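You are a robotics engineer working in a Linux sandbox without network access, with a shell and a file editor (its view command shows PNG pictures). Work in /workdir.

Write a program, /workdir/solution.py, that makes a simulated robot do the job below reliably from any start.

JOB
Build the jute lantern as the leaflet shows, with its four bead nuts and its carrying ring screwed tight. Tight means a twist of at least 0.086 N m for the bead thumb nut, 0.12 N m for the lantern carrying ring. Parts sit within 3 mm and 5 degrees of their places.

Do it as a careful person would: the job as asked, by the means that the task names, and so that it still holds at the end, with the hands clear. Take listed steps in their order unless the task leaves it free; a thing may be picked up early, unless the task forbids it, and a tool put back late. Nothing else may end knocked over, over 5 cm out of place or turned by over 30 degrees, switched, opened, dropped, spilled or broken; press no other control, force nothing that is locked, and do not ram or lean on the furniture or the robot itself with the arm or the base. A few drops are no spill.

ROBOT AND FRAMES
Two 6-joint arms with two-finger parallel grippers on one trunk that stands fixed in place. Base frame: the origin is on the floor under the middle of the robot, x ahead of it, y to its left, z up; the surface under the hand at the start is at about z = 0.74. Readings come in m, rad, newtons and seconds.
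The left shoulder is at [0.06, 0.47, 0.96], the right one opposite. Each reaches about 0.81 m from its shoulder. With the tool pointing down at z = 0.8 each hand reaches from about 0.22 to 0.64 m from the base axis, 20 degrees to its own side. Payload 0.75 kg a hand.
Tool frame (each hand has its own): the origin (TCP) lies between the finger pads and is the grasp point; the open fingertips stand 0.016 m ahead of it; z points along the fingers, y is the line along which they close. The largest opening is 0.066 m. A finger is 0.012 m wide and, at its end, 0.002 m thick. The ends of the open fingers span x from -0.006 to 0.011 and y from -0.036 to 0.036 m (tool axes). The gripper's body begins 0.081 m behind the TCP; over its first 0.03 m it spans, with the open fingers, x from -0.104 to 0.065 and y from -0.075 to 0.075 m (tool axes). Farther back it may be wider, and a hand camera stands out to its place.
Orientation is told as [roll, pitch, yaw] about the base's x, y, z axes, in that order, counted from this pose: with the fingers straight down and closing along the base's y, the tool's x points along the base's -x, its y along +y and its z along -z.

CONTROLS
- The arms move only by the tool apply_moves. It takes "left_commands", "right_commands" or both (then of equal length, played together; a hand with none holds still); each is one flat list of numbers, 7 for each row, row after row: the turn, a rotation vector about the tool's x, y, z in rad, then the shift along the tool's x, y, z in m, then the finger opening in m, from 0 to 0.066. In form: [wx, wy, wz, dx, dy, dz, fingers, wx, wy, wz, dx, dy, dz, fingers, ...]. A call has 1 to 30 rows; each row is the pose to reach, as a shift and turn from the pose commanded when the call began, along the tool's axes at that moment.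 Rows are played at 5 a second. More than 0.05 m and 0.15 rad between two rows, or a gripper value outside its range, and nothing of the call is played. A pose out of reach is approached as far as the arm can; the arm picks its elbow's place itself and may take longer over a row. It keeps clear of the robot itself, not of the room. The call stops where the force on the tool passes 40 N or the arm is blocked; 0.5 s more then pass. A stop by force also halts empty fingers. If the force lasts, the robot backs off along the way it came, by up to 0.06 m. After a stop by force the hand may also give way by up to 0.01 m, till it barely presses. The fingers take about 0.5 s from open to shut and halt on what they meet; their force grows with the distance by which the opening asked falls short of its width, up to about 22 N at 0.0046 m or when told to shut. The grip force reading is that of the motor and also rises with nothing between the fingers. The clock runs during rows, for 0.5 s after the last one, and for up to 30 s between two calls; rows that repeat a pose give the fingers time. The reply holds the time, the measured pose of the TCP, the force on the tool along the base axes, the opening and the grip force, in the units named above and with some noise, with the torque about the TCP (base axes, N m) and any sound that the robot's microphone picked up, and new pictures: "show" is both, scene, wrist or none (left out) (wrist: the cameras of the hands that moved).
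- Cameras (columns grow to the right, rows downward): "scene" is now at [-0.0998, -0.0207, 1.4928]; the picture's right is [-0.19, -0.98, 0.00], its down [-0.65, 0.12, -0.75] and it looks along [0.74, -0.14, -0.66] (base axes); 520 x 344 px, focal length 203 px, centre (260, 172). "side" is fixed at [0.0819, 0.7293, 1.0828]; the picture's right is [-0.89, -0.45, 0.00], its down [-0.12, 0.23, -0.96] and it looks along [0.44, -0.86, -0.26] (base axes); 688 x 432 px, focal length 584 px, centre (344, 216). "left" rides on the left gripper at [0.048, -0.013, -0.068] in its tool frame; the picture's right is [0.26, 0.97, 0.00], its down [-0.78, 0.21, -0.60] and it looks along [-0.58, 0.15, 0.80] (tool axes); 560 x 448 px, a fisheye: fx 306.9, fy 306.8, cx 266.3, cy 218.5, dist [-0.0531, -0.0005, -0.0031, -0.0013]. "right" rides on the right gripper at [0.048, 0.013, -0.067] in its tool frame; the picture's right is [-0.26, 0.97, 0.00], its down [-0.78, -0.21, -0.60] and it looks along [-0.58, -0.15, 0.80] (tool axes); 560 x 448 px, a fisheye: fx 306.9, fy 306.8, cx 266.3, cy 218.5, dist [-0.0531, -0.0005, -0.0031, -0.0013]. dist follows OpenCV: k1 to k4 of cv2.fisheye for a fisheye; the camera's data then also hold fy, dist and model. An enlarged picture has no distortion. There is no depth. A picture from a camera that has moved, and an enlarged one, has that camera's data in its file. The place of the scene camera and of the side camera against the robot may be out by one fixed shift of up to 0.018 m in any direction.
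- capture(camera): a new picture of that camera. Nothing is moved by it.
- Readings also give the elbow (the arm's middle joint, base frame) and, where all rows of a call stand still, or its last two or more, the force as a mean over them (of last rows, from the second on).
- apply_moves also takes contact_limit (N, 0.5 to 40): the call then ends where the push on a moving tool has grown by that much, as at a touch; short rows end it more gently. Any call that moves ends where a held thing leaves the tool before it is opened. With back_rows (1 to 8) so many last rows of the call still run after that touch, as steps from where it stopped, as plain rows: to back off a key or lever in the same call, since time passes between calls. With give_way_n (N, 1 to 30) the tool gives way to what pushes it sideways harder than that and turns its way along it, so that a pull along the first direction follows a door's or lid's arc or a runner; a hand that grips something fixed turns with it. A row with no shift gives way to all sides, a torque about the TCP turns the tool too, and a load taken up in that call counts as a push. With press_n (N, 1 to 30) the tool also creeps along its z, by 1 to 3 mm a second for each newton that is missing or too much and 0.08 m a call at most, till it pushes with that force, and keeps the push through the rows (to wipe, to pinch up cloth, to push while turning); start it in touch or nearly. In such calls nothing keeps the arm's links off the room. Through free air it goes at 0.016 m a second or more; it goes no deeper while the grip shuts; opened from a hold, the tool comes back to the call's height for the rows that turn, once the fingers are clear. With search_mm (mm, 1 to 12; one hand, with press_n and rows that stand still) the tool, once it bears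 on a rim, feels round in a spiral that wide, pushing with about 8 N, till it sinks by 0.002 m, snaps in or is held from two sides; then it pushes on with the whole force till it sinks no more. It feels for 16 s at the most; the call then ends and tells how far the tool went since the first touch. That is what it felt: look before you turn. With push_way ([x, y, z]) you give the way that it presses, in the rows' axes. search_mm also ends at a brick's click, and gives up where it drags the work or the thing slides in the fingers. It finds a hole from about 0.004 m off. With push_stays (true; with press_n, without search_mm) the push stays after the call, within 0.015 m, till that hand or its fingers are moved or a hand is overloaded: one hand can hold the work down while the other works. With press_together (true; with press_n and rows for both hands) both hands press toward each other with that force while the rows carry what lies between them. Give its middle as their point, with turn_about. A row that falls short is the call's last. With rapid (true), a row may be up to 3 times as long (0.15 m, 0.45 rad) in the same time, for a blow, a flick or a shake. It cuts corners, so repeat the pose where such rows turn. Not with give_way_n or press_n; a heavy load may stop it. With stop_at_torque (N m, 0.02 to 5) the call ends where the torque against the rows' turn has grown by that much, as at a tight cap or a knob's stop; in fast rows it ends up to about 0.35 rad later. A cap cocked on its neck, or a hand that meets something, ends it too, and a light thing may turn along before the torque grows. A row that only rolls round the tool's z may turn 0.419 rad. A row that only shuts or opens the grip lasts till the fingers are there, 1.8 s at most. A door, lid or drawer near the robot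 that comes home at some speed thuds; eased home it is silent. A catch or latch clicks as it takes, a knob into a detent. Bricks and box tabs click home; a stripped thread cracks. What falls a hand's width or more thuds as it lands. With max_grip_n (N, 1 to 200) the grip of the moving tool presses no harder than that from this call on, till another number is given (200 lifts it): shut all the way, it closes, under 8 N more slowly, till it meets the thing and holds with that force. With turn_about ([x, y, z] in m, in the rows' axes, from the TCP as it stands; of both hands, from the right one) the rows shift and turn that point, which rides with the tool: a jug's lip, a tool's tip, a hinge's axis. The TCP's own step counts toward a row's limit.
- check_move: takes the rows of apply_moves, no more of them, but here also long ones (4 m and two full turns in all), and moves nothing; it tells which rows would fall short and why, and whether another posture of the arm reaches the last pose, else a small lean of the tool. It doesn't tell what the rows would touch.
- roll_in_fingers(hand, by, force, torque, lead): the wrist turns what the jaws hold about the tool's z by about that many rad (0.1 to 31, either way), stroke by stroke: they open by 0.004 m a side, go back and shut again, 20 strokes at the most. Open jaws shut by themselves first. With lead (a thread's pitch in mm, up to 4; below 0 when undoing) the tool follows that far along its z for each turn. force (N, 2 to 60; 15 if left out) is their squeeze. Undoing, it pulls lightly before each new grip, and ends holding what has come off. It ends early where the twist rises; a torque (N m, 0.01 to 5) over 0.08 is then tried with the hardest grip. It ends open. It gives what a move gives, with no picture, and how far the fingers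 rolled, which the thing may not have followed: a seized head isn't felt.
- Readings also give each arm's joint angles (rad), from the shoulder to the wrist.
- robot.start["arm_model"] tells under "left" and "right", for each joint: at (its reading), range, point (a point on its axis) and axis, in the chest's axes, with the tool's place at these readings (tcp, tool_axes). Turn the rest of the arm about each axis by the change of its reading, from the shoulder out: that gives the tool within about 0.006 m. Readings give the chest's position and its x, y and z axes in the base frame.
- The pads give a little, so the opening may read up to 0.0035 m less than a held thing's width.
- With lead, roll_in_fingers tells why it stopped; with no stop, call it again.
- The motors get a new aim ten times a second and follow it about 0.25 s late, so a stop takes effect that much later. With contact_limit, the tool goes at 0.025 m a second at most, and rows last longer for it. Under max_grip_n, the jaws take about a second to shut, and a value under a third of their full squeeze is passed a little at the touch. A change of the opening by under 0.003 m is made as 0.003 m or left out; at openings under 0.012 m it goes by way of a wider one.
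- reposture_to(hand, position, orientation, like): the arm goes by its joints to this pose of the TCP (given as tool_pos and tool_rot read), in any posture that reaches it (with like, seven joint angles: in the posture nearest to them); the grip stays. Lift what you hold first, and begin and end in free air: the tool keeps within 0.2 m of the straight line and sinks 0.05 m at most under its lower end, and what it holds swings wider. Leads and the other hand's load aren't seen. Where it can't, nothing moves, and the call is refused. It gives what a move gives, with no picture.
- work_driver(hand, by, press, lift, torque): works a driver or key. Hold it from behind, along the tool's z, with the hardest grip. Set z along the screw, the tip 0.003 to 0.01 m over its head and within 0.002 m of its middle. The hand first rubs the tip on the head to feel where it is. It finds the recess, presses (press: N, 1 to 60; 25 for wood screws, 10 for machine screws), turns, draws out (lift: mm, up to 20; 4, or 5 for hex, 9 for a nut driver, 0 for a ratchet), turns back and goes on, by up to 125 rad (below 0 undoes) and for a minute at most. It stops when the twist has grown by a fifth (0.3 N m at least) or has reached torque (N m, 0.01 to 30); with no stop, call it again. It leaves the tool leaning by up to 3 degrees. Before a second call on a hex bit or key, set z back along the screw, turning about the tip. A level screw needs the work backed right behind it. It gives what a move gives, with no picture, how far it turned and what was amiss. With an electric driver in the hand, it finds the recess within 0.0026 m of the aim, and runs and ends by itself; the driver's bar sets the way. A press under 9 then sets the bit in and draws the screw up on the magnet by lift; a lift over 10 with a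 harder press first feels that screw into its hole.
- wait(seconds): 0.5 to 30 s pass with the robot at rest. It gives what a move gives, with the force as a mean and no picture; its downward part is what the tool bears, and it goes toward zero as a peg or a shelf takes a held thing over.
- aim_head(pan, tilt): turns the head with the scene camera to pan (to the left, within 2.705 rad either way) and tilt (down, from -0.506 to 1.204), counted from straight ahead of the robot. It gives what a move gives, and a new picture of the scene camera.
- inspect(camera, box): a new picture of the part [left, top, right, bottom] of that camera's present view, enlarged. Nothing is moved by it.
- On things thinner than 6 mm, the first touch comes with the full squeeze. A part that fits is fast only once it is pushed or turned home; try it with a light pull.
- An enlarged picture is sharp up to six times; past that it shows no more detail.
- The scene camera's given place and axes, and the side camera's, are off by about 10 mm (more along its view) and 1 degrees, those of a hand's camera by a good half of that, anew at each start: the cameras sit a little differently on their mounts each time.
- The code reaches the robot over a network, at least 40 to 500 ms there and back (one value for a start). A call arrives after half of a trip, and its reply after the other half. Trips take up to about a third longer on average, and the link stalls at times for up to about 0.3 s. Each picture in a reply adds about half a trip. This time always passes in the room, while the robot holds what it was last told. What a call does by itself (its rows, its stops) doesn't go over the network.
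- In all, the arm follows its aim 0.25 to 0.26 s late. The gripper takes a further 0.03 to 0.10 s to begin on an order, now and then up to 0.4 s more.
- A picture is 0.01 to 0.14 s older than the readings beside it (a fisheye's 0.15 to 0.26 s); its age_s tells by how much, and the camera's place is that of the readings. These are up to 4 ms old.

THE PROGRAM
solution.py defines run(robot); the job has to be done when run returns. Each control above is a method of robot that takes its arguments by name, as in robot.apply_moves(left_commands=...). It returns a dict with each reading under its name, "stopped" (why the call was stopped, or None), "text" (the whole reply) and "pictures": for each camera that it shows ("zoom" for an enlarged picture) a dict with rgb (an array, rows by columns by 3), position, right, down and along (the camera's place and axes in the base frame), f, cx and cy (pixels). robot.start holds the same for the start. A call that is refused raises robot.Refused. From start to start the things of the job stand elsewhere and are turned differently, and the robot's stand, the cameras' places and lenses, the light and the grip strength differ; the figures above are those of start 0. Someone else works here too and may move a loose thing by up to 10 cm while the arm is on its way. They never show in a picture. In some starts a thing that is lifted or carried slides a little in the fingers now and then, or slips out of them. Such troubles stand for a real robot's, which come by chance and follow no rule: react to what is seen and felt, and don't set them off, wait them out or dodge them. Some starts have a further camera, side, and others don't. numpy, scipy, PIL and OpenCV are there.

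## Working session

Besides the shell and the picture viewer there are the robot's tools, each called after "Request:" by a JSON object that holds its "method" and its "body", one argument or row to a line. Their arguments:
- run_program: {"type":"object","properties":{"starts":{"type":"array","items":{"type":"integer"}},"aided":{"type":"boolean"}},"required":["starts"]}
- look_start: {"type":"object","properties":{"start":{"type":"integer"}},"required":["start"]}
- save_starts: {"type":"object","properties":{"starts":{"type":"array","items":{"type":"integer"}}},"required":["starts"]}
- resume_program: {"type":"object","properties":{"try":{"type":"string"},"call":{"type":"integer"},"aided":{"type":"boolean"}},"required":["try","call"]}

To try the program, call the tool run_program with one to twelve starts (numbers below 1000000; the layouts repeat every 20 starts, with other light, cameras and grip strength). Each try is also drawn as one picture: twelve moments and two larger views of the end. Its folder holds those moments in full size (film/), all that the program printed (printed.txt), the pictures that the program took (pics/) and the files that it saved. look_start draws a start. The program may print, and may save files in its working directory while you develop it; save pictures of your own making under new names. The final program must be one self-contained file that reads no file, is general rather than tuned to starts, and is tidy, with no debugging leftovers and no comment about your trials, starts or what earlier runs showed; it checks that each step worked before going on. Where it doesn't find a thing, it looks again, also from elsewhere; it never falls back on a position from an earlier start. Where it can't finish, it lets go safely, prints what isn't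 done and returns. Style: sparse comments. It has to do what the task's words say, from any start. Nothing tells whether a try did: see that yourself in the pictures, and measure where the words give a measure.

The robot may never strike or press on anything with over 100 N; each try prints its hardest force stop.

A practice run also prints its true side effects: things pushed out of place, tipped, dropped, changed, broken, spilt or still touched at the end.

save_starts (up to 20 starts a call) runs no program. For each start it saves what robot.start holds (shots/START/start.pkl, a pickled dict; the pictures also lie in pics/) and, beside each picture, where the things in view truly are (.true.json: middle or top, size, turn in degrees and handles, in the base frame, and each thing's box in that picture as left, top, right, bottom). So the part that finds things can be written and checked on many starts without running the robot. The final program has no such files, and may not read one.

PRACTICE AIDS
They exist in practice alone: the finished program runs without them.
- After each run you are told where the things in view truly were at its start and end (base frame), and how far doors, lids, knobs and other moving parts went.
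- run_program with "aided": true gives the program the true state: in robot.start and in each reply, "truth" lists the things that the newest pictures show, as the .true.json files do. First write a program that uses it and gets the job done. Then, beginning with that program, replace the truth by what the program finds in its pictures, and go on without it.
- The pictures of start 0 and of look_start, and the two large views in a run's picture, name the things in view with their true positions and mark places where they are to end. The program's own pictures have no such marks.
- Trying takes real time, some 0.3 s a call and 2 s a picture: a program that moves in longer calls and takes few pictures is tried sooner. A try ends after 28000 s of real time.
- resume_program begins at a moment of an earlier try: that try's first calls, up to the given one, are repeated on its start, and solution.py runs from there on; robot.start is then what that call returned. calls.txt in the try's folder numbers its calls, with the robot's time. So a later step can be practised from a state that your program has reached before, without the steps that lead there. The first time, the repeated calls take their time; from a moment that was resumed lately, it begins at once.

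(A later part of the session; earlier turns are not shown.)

```bash
cd /workdir && cat src/d_arm.py && cat tools/ev tools/lg tools/pecks.py dev/extra_cap.py && ls runs | tail -30
```

```text
# ---------------------------------------------------------------- the arms

SHOULDER, UPPER_ARM, FOREARM, TOOL = vec(0.06, -0.47, 0.96), vec(0.0597, 0, 0.3), 0.3, 0.1997
JOINT_LOW, JOINT_HIGH = vec(-2.6, -1.6, 0.42, -2.9, 0.15, -2.95), vec(2.6, 1.18, 2.9, 2.9, 2.12, 2.95)
LEVERS = vec(0.75, 0.75, 0.5, 0.25, 0.25, 0.2)
TOOL_DOWN = np.diag([-1.0, 1.0, -1.0])
OPEN = 0.066
# Spread of the joints' zero points, of the arm's footing and of the tool's seat, which the cameras then measure.
ARM_DOUBT = np.r_[vec(1, 1, 1, 2.5, 2.5, 2.5, 0.8, 0.8, 1.5) * DEG, [15 * MM] * 3, [0.5 * DEG] * 3, [1.2 * MM] * 3]


def pointing(heading, tilt, lean=0.0):
    """Tool axes with the fingers tilted from straight down toward the heading and closing across it."""
    return rot_z(heading) @ rot_x(lean) @ rot_y(np.pi - tilt)


def links(side, q):
    """Frames of the upper arm, the forearm and the tool in the robot's frame."""
    q = np.moveaxis(q, -1, 0)
    upper = frame(rot_z(side * q[0]) @ rot_y(q[1]), SHOULDER * [1, side, 1])
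    fore = upper @ frame(rot_y(q[2]) @ rot_z(side * q[3]), UPPER_ARM)
    R = rot_y(q[4]) @ rot_z(side * q[5])
    return upper, fore, fore @ frame(R, UP * FOREARM + R[..., 2] * TOOL)


def joints_at(side, T):
    x, y, z = np.moveaxis(T[..., :3, 3] - TOOL * T[..., :3, 2] - SHOULDER * [1, side, 1], -1, 0)
    upper, crook, heading = norm(UPPER_ARM), np.arctan2(UPPER_ARM[0], UPPER_ARM[2]), np.arctan2(y, x)
    bend = np.arccos(np.clip((x * x + y * y + z * z - upper ** 2 - FOREARM ** 2) / (2 * upper * FOREARM), -1, 1))
    rise = np.arctan2(np.hypot(x, y), z) - np.arctan2(FOREARM * np.sin(bend), upper + FOREARM * np.cos(bend))
    M = rot_y(-rise - bend) @ rot_z(-heading) @ T[..., :3, :3]
    return np.stack([side * heading, rise - crook, bend + crook, side * np.arctan2(M[..., 1, 2], M[..., 0, 2]),
                     np.arccos(np.clip(M[..., 2, 2], -1, 1)), side * np.arctan2(M[..., 2, 1], -M[..., 2, 0])], -1)


def leeway(q):
    """How far the joints are from their nearest limit; below zero where the pose is out of reach."""
    return np.minimum(q - JOINT_LOW, JOINT_HIGH - q).min(-1)


def resampled(path, step):
    """The joint path in rows no longer than step (metres at the hand)."""
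    lengths = np.r_[0, np.cumsum(norm(np.diff(path, axis=0) * LEVERS, axis=1))]
    marks = np.linspace(0, lengths[-1], int(lengths[-1] / step) + 2)
    return np.stack([np.interp(marks, lengths, column) for column in np.transpose(path)], 1)


class Eye:
    def __init__(self, robot, name):
        self.robot, self.name, self.lens = robot, name, Lens(robot.start['pictures'][name])

    def whole(self, camera):
        return View(self.robot.capture(camera=self.name)['pictures'][self.name], camera)

    def close_up(self, camera, point, radius):
        """An enlarged view round the point, if the camera has it in sight."""
        local, size = carry(inv(camera.T), point[None]), self.lens.size
        middle = self.lens.project(local)
        half = np.maximum(size / size.min() * radius * self.lens.f / norm(local), size / 12)
        if local[0, 2] < 0 or not self.lens.shows(middle)[0] or half[0] > 0.3 * size[0]:
            return []
        middle = np.clip(middle[0], half, size - half)
        reply = self.robot.inspect(camera=self.name, box=np.r_[middle - half, middle + half].tolist())
        return [View(reply['pictures']['zoom'], camera)]


class Head(Eye):
    def __init__(self, robot):
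        super().__init__(robot, 'scene')
        self.pose = None

    def camera(self):
        return Body(self.name, self.pose.T, cov=self.pose.cov + spread(0.005, 0.005, 0.05, 0.05))

    def saw(self, camera):
        self.pose = camera


class Arm(Eye):
    def __init__(self, robot, name):
        super().__init__(robot, name)
        self.side = 1 if name == 'right' else -1
        self.footing, self.lag = frame(), np.zeros((3, 6))
        self.start_afresh()
        self.held, self.grip, self.hold, self.gap = None, None, None, OPEN
        self.read(robot.start)
        self.command = self.q
        self.given_mount = inv(links(self.side, self.q)[2]) @ given_pose(robot.start['pictures'][name])
        self.mount = Body(name, self.given_mount, cov=spread(0.7, 0.7, 4.5, 6))
        self.spheres = hand_spheres(self.side)
        self.shapes = [make_finger(1), make_finger(-1), make_blocks(palm_boxes(self.side)),
                       make_blocks([((-30, -30, -25), (30, 30, 300))]), make_blocks([((-30, -35, 0), (85, 35, 330))])]

    def start_afresh(self):
        self.errors, self.doubt, self.sights = np.zeros(18), np.diag(ARM_DOUBT ** 2), []
        self.calibrate()

    def read(self, reply):
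        R = Rotation.from_euler('xyz', reply[self.name + '_tool_rot']).as_matrix() @ TOOL_DOWN
        self.q = joints_at(self.side, frame(R, reply[self.name + '_tool_pos']))
        self.opening, self.moment = reply[self.name + '_finger_gap'], vec(*reply[self.name + '_moment'])
        if self.held:
            self.held.T = self.hand() @ self.grip

    def frames(self, q):
        upper, fore, tool = links(self.side, q + self.errors[:6])
        return self.base @ upper, self.base @ fore, self.base @ tool @ self.seat

    def hand(self, q=None):
        return self.frames(self.q if q is None else q)[2]

    def solve(self, T):
        return joints_at(self.side, inv(self.base) @ T @ inv(self.seat)) - self.errors[:6]

    def bodies(self, q=None, gap=None):
        upper, fore, hand = self.frames(self.q if q is None else q)
        half = (self.opening if gap is None else gap) / 2
        poses = [hand @ at(0, half, 0), hand @ at(0, -half, 0), hand, fore, upper]
        return [Body(self.name, T, shape) for T, shape in zip(poses, self.shapes)]

    def hull(self, q, gap, load=None):
        """Spheres that cover the forearm, the hand and its load at each of these joint angles."""
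        _, fore, hand = self.frames(q)
        rows = self.spheres if load is None else np.r_[self.spheres, np.insert(load, 4, 0, 1)]
        points = carry(hand, rows[:, :3]) + (hand[:, :3, 1] * np.reshape(gap, (-1, 1)))[:, None] * rows[:, 4:]
        points = np.concatenate([points, carry(fore, np.outer(np.linspace(0, FOREARM, 9), UP))], 1)
        return np.concatenate([points, np.broadcast_to(np.r_[rows[:, 3], [0.045] * 9][:, None], (*points.shape[:2], 1))], 2)

    def load(self):
        if self.held:
            return np.c_[carry(self.grip, self.held.shape.spheres[:, :3]), self.held.shape.spheres[:, 3]]

    def take(self, part):
        self.held, self.grip = part, inv(self.hand()) @ part.T

    def camera_at(self, errors, q):
        base, seat = nudged(frame(), errors[6:12]) @ self.footing, nudged(frame(), errors[12:])
        return base @ links(self.side, q + errors[:6])[2] @ seat @ self.mount.T

    def sensitivity(self, q):
        now = self.camera_at(self.errors, q)
        return now, np.stack([twist_between(now, self.camera_at(self.errors + step, q)) for step in np.eye(18) * 1e-5], -1) / 1e-5

    def camera(self):
        T, J = self.sensitivity(self.q)
        return Body(self.name, T, cov=J @ self.doubt @ J.T + spread(0.12, 0.12, 0.6, 0.6))

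    def saw(self, camera):
        self.sights.append((self.q, camera.T, camera.cov))
        self.calibrate()

    def calibrate(self):
        """Fits the arm's errors to where its camera was seen to be, trusting recent and nearby sights most."""
        if self.sights:
            q, seen, cov = (np.array(column) for column in zip(*self.sights[-60:]))
            remote = np.minimum(norm((q - q[-1]) * LEVERS, axis=1) / 0.1 + 0.15 * np.arange(len(q))[::-1], 1)
            weights = np.linalg.inv(2 * cov + spread(0.1, 0.1, 0.5, 0.5) * (0.01 + remote ** 2)[:, None, None])
            for _ in range(4):
                now, J = self.sensitivity(q)
                miss = twist_between(now, seen)
                W = weights / (1 + np.einsum('ni,nij,nj->n', miss, weights, miss) / 200)[:, None, None]
                self.doubt = np.linalg.inv(np.einsum('nia,nij,njb->ab', J, W, J) + np.diag(ARM_DOUBT ** -2))
                self.errors = self.errors + self.doubt @ (np.einsum('nia,nij,nj->a', J, W, miss) - self.errors / ARM_DOUBT ** 2)
        self.base, self.seat = nudged(frame(), self.errors[6:12]) @ self.footing, nudged(frame(), self.errors[12:])

    def trail(self, q, way):
        """By how much friction and weight keep each joint off its command when it moves this way (-1, 0 or 1)."""
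        weight = 2.35e-3 * (6.8 * np.sin(q[1] + 0.2) + 4.05 * np.sin(q[1] + q[2]) + 0.3)
        middle = vec(-0.7e-3, 6.5e-3 + weight, 7e-3, 0, 1.5e-3, 0)
        half = vec(2.7e-3, 3.5e-3 + abs(weight), 7e-3, 3e-3, 4.5e-3, 3e-3)
        low, high = middle - half + self.lag[1], middle + half + self.lag[-1]
        return (low + high) / 2 - way * (high - low) / 2

    def send(self, commands, gap, **options):
        poses = links(self.side, np.r_[[self.command], commands])[2]
        steps = twist_between(poses[:-1], poses[1:])
        counts = np.maximum(norm(steps[:, :3], axis=1) / 0.145, norm(steps[:, 3:], axis=1) / 0.048).astype(int) + 1
        commands = np.concatenate([np.linspace(a, b, n + 1)[1:] for a, b, n in zip([self.command, *commands], commands, counts)])
        gaps = np.repeat(gap + 0 * counts, counts)
        for row in range(0, len(commands), 30):
            some, gap = commands[row:row + 30], gaps[row:row + 30]
            poses = inv(links(self.side, self.command)[2]) @ links(self.side, some)[2]
            rows = np.c_[turn_vector(poses[:, :3, :3]), poses[:, :3, 3], gap]
            reply = self.robot.apply_moves(**{self.name + '_commands': rows.ravel().tolist()}, **options)
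            self.command, self.gap = some[-1], gap[-1]
            self.read(reply)
            if reply['stopped']:
                if 'now the measured' in reply['stopped']:
                    self.command = self.q
                raise Stopped(f'the {self.name} arm was {reply["stopped"]}')

    def play(self, path, free=True, rest=0, gap=None, **options):
        """Runs through the joint path, commanding each joint ahead by what its friction holds it back."""
        steps = np.diff(np.r_[[self.q], path], axis=0)
        moving = np.abs(steps).sum(0) > vec(0.3, 0.3, 0.5, 1.5, 1.2, 1.5) * 1e-3
        ways = np.sign(steps) * moving
        commands = [q - self.trail(q, way) for q, way in zip(path, ways)]
        gap = self.gap if gap is None else np.pad(gap, (1, rest), 'edge')
        self.send(np.array([self.q - self.trail(self.q, 0.7 * ways[0])] + commands + commands[-1:] * rest), gap, **options)
        if free:
            for j, way in enumerate(ways[-1].astype(int)):
                if way and np.all(ways[-3:, j] == way):
                    miss = np.clip(self.q[j] - path[-1][j], -6e-3, 6e-3)
                    self.lag[way, j] = np.clip(self.lag[way, j] + 0.3 * miss, -0.015, 0.015)

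    def slide(self, goal, step=0.012, free=True, rest=0, partly=False):
        """Moves the hand along a straight line; with partly, as far as the arm can."""
        start = self.hand()
        twist = twist_between(start, goal)
        count = int(max(norm(twist[3:]), 0.15 * norm(twist[:3])) / step) + 1
        path = self.solve(between(start, goal, np.arange(1, count + 1) / count))
        fine = np.minimum.accumulate((leeway(path) > -0.09) & (np.abs(np.diff(np.r_[[self.q], path], axis=0)).max(1) < 0.8))
        if not (fine[-1] or partly):
            raise Trouble(f'the {self.name} arm does not reach that far')
        if fine[0]:
            self.play(path[fine], free, rest)

    def set_gap(self, gap, rest=0, **options):
        self.send(np.array([self.command] * (1 + rest)), float(np.clip(gap, 0, OPEN)), **options)

    def sync(self, q):
        """Goes there by the joints, which also makes the commanded pose known."""
        T = links(self.side, q)[2]
        reply = self.robot.reposture_to(hand=self.name, position=T[:3, 3].tolist(), like=np.insert(q, 2, 0).tolist(),
                                        orientation=Rotation.from_matrix(T[:3, :3] @ TOOL_DOWN).as_euler('xyz').tolist())
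        self.command = q
        self.read(reply)
#!/bin/bash
# ev RUN from-pattern [n] [extra pattern]: events only
sed -n "/${2:-STEP}/,\$p" /workdir/runs/$1/log.txt | grep -E "STEP|TROUBLE|PLACED|PLAN|STOPPED|HUNT|GONE|ARC|FINAL|Error|${4:-zzz}" | sed -E 's/\[ +/[/g; s/ +/ /g; s/([0-9])\.([0-9])[0-9]+/\1.\2/g; s/-0\.0?([] ])/0\1/g; s/([[ ])0\.0?([] ])/\10\2/g; s/([0-9])\.([] ])/\1\2/g; s/ \]/]/g' | cut -c1-${W:-130} | head -${3:-60}
#!/bin/bash
# lg RUN [from-pattern] [n] : condensed log; V=pattern to drop
sed -n "/${2:-CHECKPOINT}/,\$p" /workdir/runs/$1/log.txt | grep -v -E "^\s+(File|\^|~|raise|w\.|self\.|arm\.|return|try|if |go\(|for |finally)|Traceback|${V:-zzzz}" | sed -E 's/\[ +/[/g; s/ +/ /g; s/([0-9])\.([0-9])[0-9]+/\1.\2/g; s/-0\.0?([] ])/0\1/g; s/([[ ])0\.0?([] ])/\10\2/g; s/([0-9])\.([] ])/\1\2/g; s/ \]/]/g' | cut -c1-${W:-170} | head -${3:-80}
import re,sys,glob
run,kind=sys.argv[1:3]
for d in sorted(glob.glob(f'/workdir/runs/{run}*')):
    out=[];cur=None
    for l in open(d+'/log.txt'):
        m=re.search(r'PLAN (\w+) (\S+) insert (\w)',l)
        if m and m[1]==kind: cur=[f'{step}{m[3].upper()}{float(m[2]):.1f}']; out.append(cur)
        m=re.search(r'STEP (\d+)',l)
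        if m: step=m[1]
        m=re.search(rf'insert {kind} h (\S+) due \S+ misses \d+ \[(.*?)\]',l)
        if m and cur: v=[float(x) for x in m[2].split()]; cur.append(f'{float(m[1]):.0f}({v[3]:.1f},{v[4]:.1f})')
    print(d.split('start')[-1],' | '.join(' '.join([c[0]]+(c[2:] if len(c)<12 else c[2:8]+[f'..{len(c)-2}..']+c[-3:])) for c in out[:5]))
_play=Arm.play
STEP0=[0]
def play(self,*a,**k):
    if STATE['t']>3750 or STATE['t']-STEP0[0]>1100: raise RuntimeError('time')
    return _play(self,*a,**k)
Arm.play=play
_fit2=Builder.fit_in
def fit2(self,place):
    STEP0[0]=STATE['t']; _fit2(self,place)
Builder.fit_in=fit2
016_start73
016_start76
016_start77
017_start62
017_start64
017_start68
017_start69
017_start70
017_start71
017_start72
017_start74
017_start75
017_start76
017_start77
017_start81
018_start64
019_start64
020_start64
021_start100
021_start101
021_start103
021_start105
021_start106
021_start107
021_start109
021_start110
021_start113
021_start115
021_start118
021_start119
```

```bash
cd /workdir && python3 tools/pecks.py 021 nut; python3 tools/pecks.py 021 ring; for s in 100 101 103 105 106 107 109 110 113 115 118 119; do echo -n "$s: "; grep -E "STEP" runs/021_start$s/log.txt | awk '{printf "%d ", $1}'; echo; done; head -3 runs/021_start100/log.txt; grep FINAL runs/021*/log.txt
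```

```text
100 11R0.4 -1(0.2,-0.4) | 12R0.2 -1(-1.1,-1.7) | 13R0.3 -1(-0.6,-0.1) | 14R0.1 2(-0.2,-0.0) -1(-0.9,-0.0)
101 
103 11R0.1 -1(-0.2,0.8) | 12R0.1 0(-0.1,-0.2) | 13R0.1 8(-0.5,-1.3) 8(-1.5,-0.5) 9(0.1,-0.8) 10(-0.0,0.5) 10(-1.0,-0.1) 8(-0.3,-0.3) ..23.. 12(0.1,0.5) 15(2.1,0.8) 16(-1.6,0.5) | 13R0.1 19(-0.1,1.2) 11(1.5,0.5) 14(0.1,1.0) 13(0.8,0.7) 16(0.1,2.0) 17(-0.0,0.9) ..18.. 9(0.0,0.3) 6(0.0,-0.4) -1(0.1,-0.6) | 14R0.1 7(-0.6,0.6) 9(0.8,1.7) 6(0.2,-0.1) 2(0.3,0.2) 1(-0.2,0.2)
105 11R0.3 2(-0.7,-0.6) -1(-0.5,0.2) | 12R0.1 -1(-1.0,-0.2) | 13R0.1 1(-0.8,0.0) | 14R0.6 10(-0.1,0.9) 10(1.0,0.8) 10(0.9,-0.1) 10(1.5,1.1) 10(0.8,1.1) 10(1.0,-0.2) ..15.. 10(-0.1,0.1) 10(2.5,0.1) 10(0.6,2.4) | 14R0.7 10(0.9,0.6) 10(1.1,0.7) 10(1.8,1.3) 10(1.0,0.9) 10(0.3,1.4) 10(2.8,1.6) ..15.. 10(0.5,0.7) 9(3.1,0.3) 10(-0.2,1.6)
106 11R0.4 | 11R0.5 9(1.9,1.3) 9(2.1,0.9) 7(2.3,2.5) 8(0.5,1.2) 4(0.3,0.7) -1(0.5,1.2) | 12R0.2 3(-0.1,0.0) -1(0.4,-0.4) | 13L0.5 9(-0.2,-0.2) | 13R0.1 0(-0.1,0.7)
107 11R0.1 5(-0.2,0.4) 7(0.1,0.1) 3(-0.7,0.0) -1(-0.7,0.5) | 12R0.1 8(-0.4,3.9) 8(0.8,1.4) 4(0.1,-0.1) -0(0.1,0.1) | 13R0.1 8(1.7,-0.8) 7(0.1,-0.4) 7(0.3,-0.7) 8(2.4,-0.4) 8(-0.3,-1.2) 8(1.1,-1.9) ..10.. 8(0.2,0.4) 7(1.4,0.5) -1(0.9,-0.2)
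109 11R0.2 7(2.3,1.2) 7(1.2,1.4) -1(0.4,1.0) | 12R0.1 2(-0.5,-0.3) -1(-0.9,-0.2) | 13R0.1 6(-0.6,-0.3) -1(-0.4,0.0) | 14R0.8 8(0.0,-0.5) 8(0.1,0.6) 2(-0.1,0.8) -1(-0.6,0.1)
110 11R0.1 1(-0.3,0.6) | 12R0.1 2(0.0,0.1) -0(0.0,0.3) | 13R0.1 5(-0.3,-0.5) -1(0.0,-0.1) | 14R0.1 8(0.6,0.1) 7(0.1,0.3) -0(0.1,0.3)
113 11R0.2 5(0.1,0.6) -0(-0.8,0.2) | 12R0.1 -0(-0.2,0.2) | 13R0.1 5(0.4,0.6) -1(0.6,0.9) | 14R0.7 2(-1.2,0.2) -1(-0.3,0.2)
115 11R0.3 8(1.0,3.2) 8(0.8,0.0) 5(0.0,0.2) 1(-0.5,-0.1) | 12R0.1 3(-0.5,-0.4) -1(-0.4,-0.3) | 13L0.3 8(0.5,-0.3) 9(1.0,-1.2) 5(1.4,0.4) -0(0.2,0.6) | 14R0.1 -1(-0.4,0.5)
118 11R0.1 -0(-0.5,0.4) | 12R0.1 8(-0.8,-0.5) 3(1.0,0.3) -1(1.1,0.6) | 13R0.1 8(-0.3,1.2) 1(-1.5,-0.7) | 14R0.1 2(0.5,-0.5) -0(0.6,-0.4)
119 11R0.2 3(-0.1,0.4) -1(0.1,0.6) | 12R0.1 7(0.1,0.5) -1(-0.0,-0.6) | 13R0.1 3(-0.3,0.2) -1(-0.8,0.0) | 14R0.1 4(-0.4,0.5) -0(-0.2,0.2)
100 16R1.4 0(-0.1,-0.0)
101 
103 16R0.9 3(-0.6,-1.3) 3(1.2,3.3) 8(1.9,-0.9) 3(-2.7,-4.0) 8(2.0,2.4) 3(-1.1,-2.6) ..20.. 5(-0.9,0.8) 6(-0.7,-1.0) 3(0.9,-0.7)
105 
106 
107 
109 
110 16R0.9 0(0.1,-0.1)
113 16R0.8 0(-0.1,-0.1)
115 
118 16R0.8 0(0.3,0.0)
119 16R1.0 0(-0.3,-0.1)
100: 0 0 0 0 0 0 0 0 0 0 0 0 0 0 0 0 0 
101: 0 0 0 0 0 0 0 
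103: 0 0 0 0 0 0 0 0 0 0 0 0 0 0 0 0 0 0 0 0 
105: 0 0 0 0 0 0 0 0 0 0 0 0 0 0 0 
106: 0 0 0 0 0 0 0 0 0 0 0 0 0 0 0 0 0 0 
107: 0 0 0 0 0 0 0 0 0 0 0 0 0 0 0 
109: 0 0 0 0 0 0 0 0 0 0 0 0 0 0 0 0 0 0 0 
110: 0 0 0 0 0 0 0 0 0 0 0 0 0 0 0 0 0 
113: 0 0 0 0 0 0 0 0 0 0 0 0 0 0 0 0 0 0 0 0 
115: 0 0 0 0 0 0 0 0 0 0 0 0 0 0 0 0 0 0 
118: 0 0 0 0 0 0 0 0 0 0 0 0 0 0 0 0 0 
119: 0 0 0 0 0 0 0 0 0 0 0 0 0 0 0 0 0 
[4 7s] LOCK scene 14 0.53
[7 7s] look1 q=0.67 s[ 0.09  0.21 -0.06  2.55 -1.16  3.89] base [0.   0.13 0.01] 0.2s
[9 7s] look2 q=0.70 s[ 0.01  0.01  0.01  0.12 -0.25  0.1 ] base [-0.02  0.16  0.03] 0.1s
runs/021_start100/log.txt:[2101 3351s] FINAL roof 0.78 0.75 -0.14 0.29
runs/021_start100/log.txt:[2102 3351s] FINAL ring 0.84 0.26 -5.71 0.38
runs/021_start110/log.txt:[2007 3511s] FINAL roof 0.78 0.50 0.72 0.40
runs/021_start110/log.txt:[2008 3511s] FINAL ring 0.82 0.38 -6.03 0.15
runs/021_start118/log.txt:[1887 3520s] FINAL roof 0.80 1.04 0.43 0.31
runs/021_start118/log.txt:[1888 3520s] FINAL ring 0.61 0.52 -5.99 0.39
runs/021_start119/log.txt:[1924 3492s] FINAL roof 0.80 0.85 0.05 0.36
runs/021_start119/log.txt:[1925 3492s] FINAL ring 0.81 0.24 -5.72 0.22
```

```bash
cd /workdir && cat src/c_vision.py && cat dev/harness.py
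```

```text
# ---------------------------------------------------------------- matching shapes to pictures

class Body:
    """A thing or a camera: its pose in the kit's frame and how unsure that is."""

    def __init__(self, name, T, shape=None, cov=None):
        self.name, self.T, self.shape, self.cov = name, T, shape, cov
        self.riders, self.label, self.shown = [], None, 1.0

    @property
    def p(self):
        return self.T[:3, 3]


def given_pose(picture):
    return squared(frame(np.c_[picture['right'], picture['down'], picture['along']], picture['position']))


class Lens:
    def __init__(self, picture):
        self.f = vec(picture['f'], picture.get('fy', picture['f']))
        self.centre = vec(picture['cx'], picture['cy']) - 0.5
        self.dist = np.array(picture['dist'], float) if picture.get('model') == 'fisheye' else None
        self.size = vec(*picture['rgb'].shape[1::-1])

    def bend(self, angle):
        return angle * (1 + sum(k * angle ** (2 * i + 2) for i, k in enumerate(self.dist)))

    def project(self, local):
        if self.dist is None:
            return local[:, :2] / np.maximum(local[:, 2:], 1e-4) * self.f + self.centre
        angle = np.minimum(np.arctan2(norm(local[:, :2], axis=1), local[:, 2]), 1.45)
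        return unit(local[:, :2]) * self.bend(angle)[:, None] * self.f + self.centre

    def rays(self, pixels):
        flat = (pixels - self.centre) / self.f
        if self.dist is None:
            return unit(np.c_[flat, np.ones(len(flat))])
        angles = np.linspace(0, 1.45, 600)
        angle = np.interp(norm(flat, axis=1), self.bend(angles), angles)[:, None]
        return np.c_[unit(flat) * np.sin(angle), np.cos(angle)]

    def shows(self, pixels, margin=3):
        inside = np.all((pixels > margin) & (pixels < self.size - 1 - margin), axis=1)
        return inside if self.dist is None else inside & (norm((pixels - self.centre) / self.f, axis=1) < 0.96)


def tones(rgb):
    r, g, b = np.moveaxis(np.log((rgb.astype(np.float32) + 10) / 180), -1, 0)
    return np.stack([(r + g + b) / 3, r - g, (r + g) / 2 - b], -1)


class View:
    def __init__(self, picture, camera):
        self.camera, self.lens, self.rgb = camera, Lens(picture), picture['rgb']
        self.levels = {}

    def level(self, k):
        if k not in self.levels:
            self.levels = {k: cv2.GaussianBlur(self.rgb.astype(np.float32), (0, 0), 0.6 * k)}
        return self.levels[k]

    def project(self, points):
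        return self.lens.project(carry(inv(self.camera.T), np.atleast_2d(points)))

    def sample(self, points):
        return cv2.remap(self.rgb, self.project(points)[None].astype(np.float32), None, cv2.INTER_LINEAR)[0]

    def rays(self, pixels):
        return self.lens.rays(np.atleast_2d(pixels)) @ self.camera.T[:3, :3].T

    def on_level(self, pixels, z):
        rays = self.rays(pixels)
        return self.camera.p + rays * ((z - self.camera.p[2]) / np.minimum(rays[:, 2], -1e-3))[:, None]


def cast(eye, rays, things):
    """For each ray: distance, index of the thing hit, paint and upward part of the normal."""
    n = len(rays)
    depth, owner, paint, rise = np.full(n, 9.0), np.full(n, -1), np.zeros(n, int), np.zeros(n)

    def near(origin, ways, middle, radius):
        gap = middle - origin
        rest = gap @ gap - radius ** 2
        return np.flatnonzero(ways @ gap > np.sqrt(rest)) if rest > 0 else np.arange(len(ways))

    for k, thing in enumerate(things):
        shape, R = thing.shape, thing.T[:3, :3]
        some = near(eye, rays, R @ shape.middle + thing.p, shape.radius)
        if not len(some):
            continue
        origin, ways = (eye - thing.p) @ R, rays[some] @ R
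        for planes, paints, middle, radius, _, _ in shape.solids:
            few = near(origin, ways, middle, radius)
            if not len(few):
                continue
            slope = ways[few] @ planes[:, :3].T
            t = -(planes[:, :3] @ origin + planes[:, 3]) / np.where(slope == 0, 1e-12, slope)
            entering = np.where(slope < 0, t, -np.inf)
            face, enter = entering.argmax(1), entering.max(1)
            hit = (enter > 0.02) & (enter < np.where(slope >= 0, t, np.inf).min(1)) & (enter < depth[some[few]])
            i, face = some[few[hit]], face[hit]
            depth[i], owner[i], paint[i], rise[i] = enter[hit], k, paints[face], planes[face, :3] @ R[2]
    return depth, owner, paint, rise


def visible_edges(view, things, wanted, spacing):
    """Outline samples of the wanted things that this view shows, with the surfaces on their two sides."""
    eye, parts = view.camera.p, []
    for k, thing in enumerate(things):
        if thing in wanted:
            points, tangents, *rest = thing.shape.outline(carry(inv(thing.T), eye))
            parts.append([carry(thing.T, points), tangents @ thing.T[:3, :3].T, *rest, np.full(len(points), k)])
    X, tangent, length, weight, rank, owner = (np.concatenate(p) for p in zip(*parts))
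    uv = view.project(X)
    along = (view.project(X + tangent * 1e-5) - uv) / 1e-5
    distance = norm(X - eye, axis=1)
    keep = np.flatnonzero(view.lens.shows(uv) & (weight > 0) & (rank * spacing < norm(along, axis=1) * length)
                          & ((X - eye) @ view.camera.T[:3, 2] > 0.2 * distance))
    X, uv, weight, owner, distance = X[keep], uv[keep], weight[keep], owner[keep], distance[keep]
    normal = unit(along[keep]) @ vec([0, 1], [-1, 0])
    grain = distance / view.lens.f[0]
    aside = normal * np.maximum(0.8, 0.45 * MM / grain)[:, None]
    depth, hit, paint, rise = (a.reshape(2, -1) for a in cast(eye, view.rays(np.r_[uv - aside, uv + aside]), things))
    slack = 3.5 * MM + 4 * grain
    own = hit == owner
    seen = np.any(own & (np.abs(depth - distance) < 2 * slack), 0) & np.all(depth > distance - np.where(own, 2, 1) * slack, 0)
    seen &= np.any(depth > distance - 0.3 * MM - grain, 0) | ((depth[0] + depth[1]) / 2 > distance - slack / 3)
    flat = np.all(own, 0) & (paint[0] == paint[1]) & (np.abs(rise[0] - rise[1]) < 0.02) & (rise[0] > 0.7)
    seen &= ~flat | (np.abs(depth[0] - depth[1]) > slack)
    X, uv, normal = X[seen], uv[seen], normal[seen]
    pull = np.stack([np.sum((view.project(X + EYE[i] * 1e-5) - uv) * normal, 1) for i in range(3)], 1) / 1e-5
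    return dict(X=X, uv=uv, normal=normal, pull=pull, weight=weight[seen], owner=owner[seen],
                paint=paint[:, seen], rise=rise[:, seen])


def hue_match(seen, paint):
    expected = PALETTE[paint][:, None]
    bleach = np.clip((seen[..., 0] - 0.05) / 0.3, 0, 1) + 0.6 * np.clip((-1.2 - seen[..., 0]) / 0.7, 0, 1)
    hue = expected[..., 1:3]
    share = np.sum(seen[..., 1:] * hue, -1) / np.maximum(np.sum(hue * hue, -1), 1e-6)
    miss = seen[..., 1:] - hue * np.clip(share, 0.85 * (1 - bleach), 1.3)[..., None]
    return np.exp(-0.5 * np.sum(miss * miss, -1) / expected[..., 3] ** 2)


def edge_candidates(view, edges, scale, reach, count=4):
    """The likeliest places of each edge along its normal (pixels), and their strengths."""
    steps = np.arange(-reach - 3, reach + 4) * scale
    normal = edges['normal']
    colour = 0
    for side in (-1.5, 0, 1.5):
        middle = edges['uv'] + normal[:, ::-1] * [side * scale, -side * scale]
        grid = (middle[:, None] + normal[:, None] * steps[:, None]).astype(np.float32)
        colour = colour + cv2.remap(view.level(scale), grid, None, cv2.INTER_LINEAR, borderMode=cv2.BORDER_REPLICATE) / 3
    profile = tones(colour)
    change = profile[:, 4:-2] - profile[:, 2:-4]
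    size = norm(change * [1, 1.3, 1], axis=-1)
    paint = edges['paint']
    shade = PALETTE[paint, 0] + 0.35 * edges['rise']
    known = np.all(PALETTE[paint, 3] < 1, 0)
    contrast = np.where(known, shade[1] - shade[0], 0)[:, None]
    doubt = np.where(change[..., 0] * contrast < 0, np.clip(np.abs(contrast) / 0.3 - 0.9, 0, 1), 0)
    hue = np.where(known[:, None], PALETTE[paint[1], 1:3] - PALETTE[paint[0], 1:3], 0)
    hue_step = np.sum(change[..., 1:] * unit(hue)[:, None], -1)
    by_hue = norm(hue, axis=1)[:, None] > 0.55
    size = np.where(by_hue, 1.3 * np.maximum(hue_step, 0) + 0.2 * size, size)
    trust = (0.04 + hue_match(profile[:, :-6], paint[0]) * hue_match(profile[:, 6:], paint[1])) * (1 - 0.85 * doubt * ~by_hue)
    before, centre, after = size[:, :-2], size[:, 1:-1], size[:, 2:]
    strength = np.where((centre > before) & (centre >= after), centre ** 2 / (centre ** 2 + 0.006) * trust[:, 1:-1], 0)
    strength *= 0.4 + 0.6 * centre / np.maximum(centre.max(1, keepdims=True), 1e-6)
    best = np.argsort(-strength, 1)[:, :count]
    rows = np.arange(len(best))[:, None]
    slope = colour[:, 2:] - colour[:, :-2]
    way = slope[rows, best + 3] / (colour[rows, best + 4] + 10) ** 2
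    way = np.where(by_hue[..., None], (hue @ vec([1, -1, 0], [0.5, 0.5, -1]))[:, None] / (colour[rows, best + 4] + 10), way)
    near = np.sum(slope[rows[..., None], best[..., None] + np.arange(1, 6)] * way[:, :, None], -1)
    top = 1 + near[..., 1:4].argmax(-1)
    before, centre, after = (np.take_along_axis(near, top[..., None] + k, -1)[..., 0] for k in (-1, 0, 1))
    place = steps[best + 2 + top] + scale * np.clip(0.5 * (after - before) / np.maximum(2 * centre - before - after, 1e-9), -0.5, 0.5)
    return place, strength[rows, best]


def settle(J, place, strength, weight, width, mean, root, starts):
    """Annealed soft matching in units of the prior, from several starts; returns the best step and its information."""
    A = (J @ root / width[:, None]).astype(np.float32)
    place = ((place - (J @ mean)[:, None]) / width[:, None]).astype(np.float32)
    strength, weight, size = strength.astype(np.float32), weight.astype(np.float32), A.shape[1]
    z, loose = starts
    z = z.astype(np.float32)
    pairs = (A[:, :, None] * A[:, None, :]).reshape(len(A), -1)
    for n, sigma in enumerate(np.r_[np.geomspace(max(loose, 1.0), 1.0, 7), 1.0, 1.0].astype(np.float32)):
        miss = place - (z @ A.T)[:, :, None]
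        fitness = strength * np.exp(np.maximum(-0.5 * (miss / sigma) ** 2, -30))
        total = fitness.sum(2) + 0.12
        score = np.log(total / 0.12) @ weight * 0.25 - 0.5 * np.sum(z * z, 1)
        if n in (4, 8):
            order = np.argsort(-score)[:6 if n == 4 else 1]
            z, miss, fitness, total = z[order], miss[order], fitness[order], total[order]
        share = weight / total * 0.25 / sigma ** 2
        H = ((fitness.sum(2) * share) @ pairs).reshape(-1, size, size).astype(float) + np.eye(size)
        z = z + np.linalg.solve(H, (((fitness * miss).sum(2) * share) @ A - z)[..., None])[..., 0].astype(np.float32)
    return z[0].astype(float), H[0], 1 - 0.12 / total[0]


def fit(views, things, free, wanted=None, starts=24, rounds=4, spacing=7.0):
    """Moves the free bodies so that the outlines of the wanted things fall on the pictures' edges.

    Returns, for each wanted thing, the share of its visible outline that was found and the number of its samples.
    """
    wanted = things if wanted is None else wanted
    prior = [body.T for body in free]
    groups = [[body] + [rider for rider in body.riders if rider not in free] for body in free]
    size = 6 * len(free)
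    root = np.zeros((size, size))
    for k, body in enumerate(free):
        values, axes = np.linalg.eigh(body.cov)
        root[6 * k:6 * k + 6, 6 * k:6 * k + 6] = axes * np.sqrt(np.maximum(values, 1e-14))
    doubt, random, result = root, np.random.default_rng(0), {thing: (0.0, 0) for thing in wanted}
    for n in range(rounds):
        rows = []
        for view in views:
            edges = visible_edges(view, things, wanted, spacing * (1.5 if n == 0 and rounds > 2 else 1))
            if not len(edges['X']):
                continue
            J = np.zeros((len(edges['X']), size))
            for k, body in enumerate(free):
                sign = -1 if body is view.camera else np.isin(edges['owner'], [i for i, thing in enumerate(things) if thing in groups[k]])
                J[:, 6 * k:6 * k + 6] = np.c_[np.cross(edges['X'] - body.p, edges['pull']), edges['pull']] * np.reshape(sign, (-1, 1))
            unsure = np.percentile(norm(J @ doubt, axis=1), 75)
            scale = int(np.clip(round(unsure / 6), 1, 6))
            place, strength = edge_candidates(view, edges, scale, int(np.clip(2.8 * unsure / scale + 5, 6, 26)))
            grain = norm(edges['pull'], axis=1) * MM
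            width = np.hypot(0.8 * scale, 0.2 * grain)
            rows.append((J, place, strength, edges['weight'], width, edges['owner'], np.full(len(J), unsure) / width))
        if not rows:
            return result
        J, place, strength, weight, width, owner, loose = (np.concatenate(part) for part in zip(*rows))
        mean = np.concatenate([twist_between(body.T, T) for body, T in zip(free, prior)])
        loose = float(np.percentile(loose, 75))
        count = starts if n == 0 else max(starts // 4, 1) if loose > 2 else 1
        trial = random.normal(size=(count, size)) * 1.2
        trial[0] = 0
        z, H, found = settle(J, place, strength, weight, width, mean, root,
                             (np.linalg.solve(root, doubt @ trial.T - mean[:, None]).T, loose * (0.5 if count > 1 else 1)))
        step = mean + root @ z
        for k, body in enumerate(free):
            move = nudged(body.T, step[6 * k:6 * k + 6]) @ inv(body.T)
            for member in groups[k]:
                member.T = squared(move @ member.T)
        values, axes = np.linalg.eigh(H)
        doubt = root @ axes * np.minimum(np.maximum(4 / np.sqrt(values), 0.3 ** (n + 1)), 1)
        result = {thing: (float(found[mine].mean()), int(mine.sum())) if mine.any() else (0.0, 0)
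                  for thing in wanted for mine in [owner == things.index(thing)]}
        if loose < 2 and np.percentile(np.abs(J @ step) / width, 90) < 0.7:
            break
    cov = root @ np.linalg.solve(H, root.T)
    for k, body in enumerate(free):
        body.cov = cov[6 * k:6 * k + 6, 6 * k:6 * k + 6]
    return result

exec(open('/workdir/dev/plan1.py').read().split("if __name__")[0].replace('Cell(R)','Builder(R)'))
import traceback
cv2.setNumThreads(1)
START=int(os.getcwd().split('start')[-1].split('_')[0]) if 'start' in os.getcwd() else 0
LOG=open('log.txt','w',buffering=1) if 'runs' in os.getcwd() else sys.stdout
STATE=dict(calls=0,t=0,looks=0)
U=np.r_[[DEG]*3,[MM]*3]
def log(*a):
    print(f'[{STATE["calls"]} {STATE["t"]:.0f}s]',*[f'{x:.2f}' if isinstance(x,(float,np.floating)) else x for x in a],file=LOG)
def note(*a):
    log(*a)
    if a[0]=='TROUBLE' and 'ValueError' in a[1] or 'LinAlg' in str(a[-1]): traceback.print_exc(file=LOG)
SERVO=[]
_send=Arm.send
def send(self,commands,gap,**o):
    q,c=self.q,self.command
    try: _send(self,commands,gap,**o)
    finally: SERVO.append((STATE['calls'],self.name,q,c,commands[-6:],len(commands),self.q,self.lag.copy(),gap,sys._getframe(2).f_code.co_name,sys._getframe(3).f_code.co_name))
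Arm.send=send
class Spy:
    def __init__(s,robot): s.r=robot; s.start=robot.start; s.Refused=robot.Refused; s.last=robot.start
    def __getattr__(s,k):
        f=getattr(s.r,k)
        def g(**kw):
            r=f(**kw); STATE['calls']+=1
            if 'time_s' in r: STATE['t']=r['time_s']
            if 'left_tool_pos' in r: s.last=r
            if r.get('stopped'): log('STOPPED',r['stopped'])
            for line in r.get('text','').split('\n'):
                if k not in('capture','inspect','aim_head') and not line.startswith(('left','right','time_s','chest','head','stopped')) and line.strip(): log('TEXT',line[:200])
            return r
        return g
def pose_text(T): return f'p{T[:3,3]/MM} lean{np.r_[T[:2,2]/DEG]} yaw{yaw_of(T)/DEG:.1f}'
_look=Cell.look
def look(self,eyes,subjects=(),*a,**k):
    before=[e.camera().T for e in eyes]; was=[s.T for s in subjects]; t=time.process_time()
    r=_look(self,eyes,subjects,*a,**k); STATE['looks']+=1; n=STATE['looks']
    log(f'look{n}',f'q={self.quality:.2f}',*[f'{e.name[0]}{twist_between(T,e.camera().T)/U}' for e,T in zip(eyes,before)],'base',twist_between(frame(),self.base.T)[2:5]/U[2:5],f'{time.process_time()-t:.1f}s')
    for s,T,x in zip(subjects,was,r): log('   ',s.name,f'{x[0]:.2f}/{x[1]}',pose_text(s.T),'d',twist_between(T,s.T)/U)
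    if self.views:
        os.makedirs('looks',exist_ok=True); W=self.things()
        sheet([overlay(v,W,self.landmarks+self.built+list(subjects),spacing=9) for v in self.views],f'looks/{n:03d}.jpg',min(3,len(self.views)))
    return r
Cell.look=look
def true_start(w):
    for a in w.arms: a.sync(HOME)
    B=trueB(START)
    pic=w.robot.aim_head(pan=float(np.arctan2(B[1],B[0]+.1)),tilt=0.86)['pictures']['scene']
    w.stand_at(at(*-B)); w.parts=true_parts(w,START)
    cam=Body('scene',shifted(given_pose(pic),-B),cov=spread(1,1,15,15))
    fit([View(pic,cam)],w.things(),[cam],w.landmarks+w.parts,starts=64,rounds=6); cam.cov=cam.cov*9+spread(.1,.1,1,1); w.head.pose=cam
    w.look([w.head],spots=[(vec(0,y,.03),.13) for y in(-.28,0,.28)])
    w.stand_at(w.head.pose.T@inv(given_pose(pic)))
    log('footing',twist_between(at(*-B),w.trunk.T)/U)
def tune(w,a):
    w.tune(a); log(a.name,'errors',a.errors/np.r_[[DEG]*9,[MM]*3,[DEG]*3,[MM]*3],'mount',twist_between(a.given_mount,a.mount.T)/U)
def P(w,kind): return [p for p in w.parts if p.name==kind]
def guarded(go):
    def run(robot):
        try: go(Spy(robot))
        except Exception: traceback.print_exc(file=LOG); print(traceback.format_exc()[-200:])
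        pickle.dump(SERVO,open('servo.pkl','wb')); print('calls',STATE['calls'],'robot s',STATE['t'],'cpu',round(time.process_time()),'MB',__import__('resource').getrusage(0).ru_maxrss//1024)
    return run

def state(w,a): r=w.robot.last; return f"gap {r[a.name+'_finger_gap']*1e3:.1f} F {r[a.name+'_finger_force']} f {np.array(r[a.name+'_ft_force'])} m {np.array(r[a.name+'_moment'])}"
def checkpoint(w,name):
    r=w.robot; views=w.views,w.surveys,w.overviews; w.views=None; w.surveys=w.overviews=[]; objs=[w,w.head,*w.arms]
    for o in objs: o.robot=None
    import types
    def dump(o):
        if isinstance(o,(Body,Eye,Cell)): return o
    sh={id(s):k for k,s in w.shapes.items()}
    class Pk(pickle.Pickler):
        def persistent_id(self,o):
            if isinstance(o,Shape) and id(o) in sh: return ('shape',sh[id(o)])
            if isinstance(o,type) and o.__name__ in globals() and globals()[o.__name__] is o and o.__module__ not in('numpy',): return ('class',o.__name__)
    g=w.grips; w.grips=None; m=w.mishaps; w.mishaps=None
    Pk(open(f'ck_{name}_{STATE["calls"]}_{STATE["t"]:.1f}.pkl','wb')).dump((w,dict(STATE))); w.grips=g; w.mishaps=m; w.views,w.surveys,w.overviews=views
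    for o in objs: o.robot=r
    log('CHECKPOINT',name)
def restore(robot):
    t=robot.start['time_s']
    if t<1: return None,None
    f=[f for f in sorted(glob.glob(f'/workdir/runs/*_start{START}*/ck_*_*_*.pkl')) if abs(float(f[:-4].split('_')[-1])-t)<.35][-1]; log('restore',f,t)
    S={k:m(DIM) for k,m in MAKERS.items()}
    class Un(pickle.Unpickler):
        def persistent_load(self,p): return S[p[1]] if p[0]=='shape' else globals()[p[1]]
    w,st=Un(open(f,'rb')).load(); STATE.update(st); w.grips=make_grips(w.shapes); w.mishaps=(Trouble,robot.Refused,ValueError); w.done=getattr(w,'done',[])
    for o in (w,w.head,*w.arms): o.robot=robot
    return w,os.path.basename(f).split('_')[1]
```

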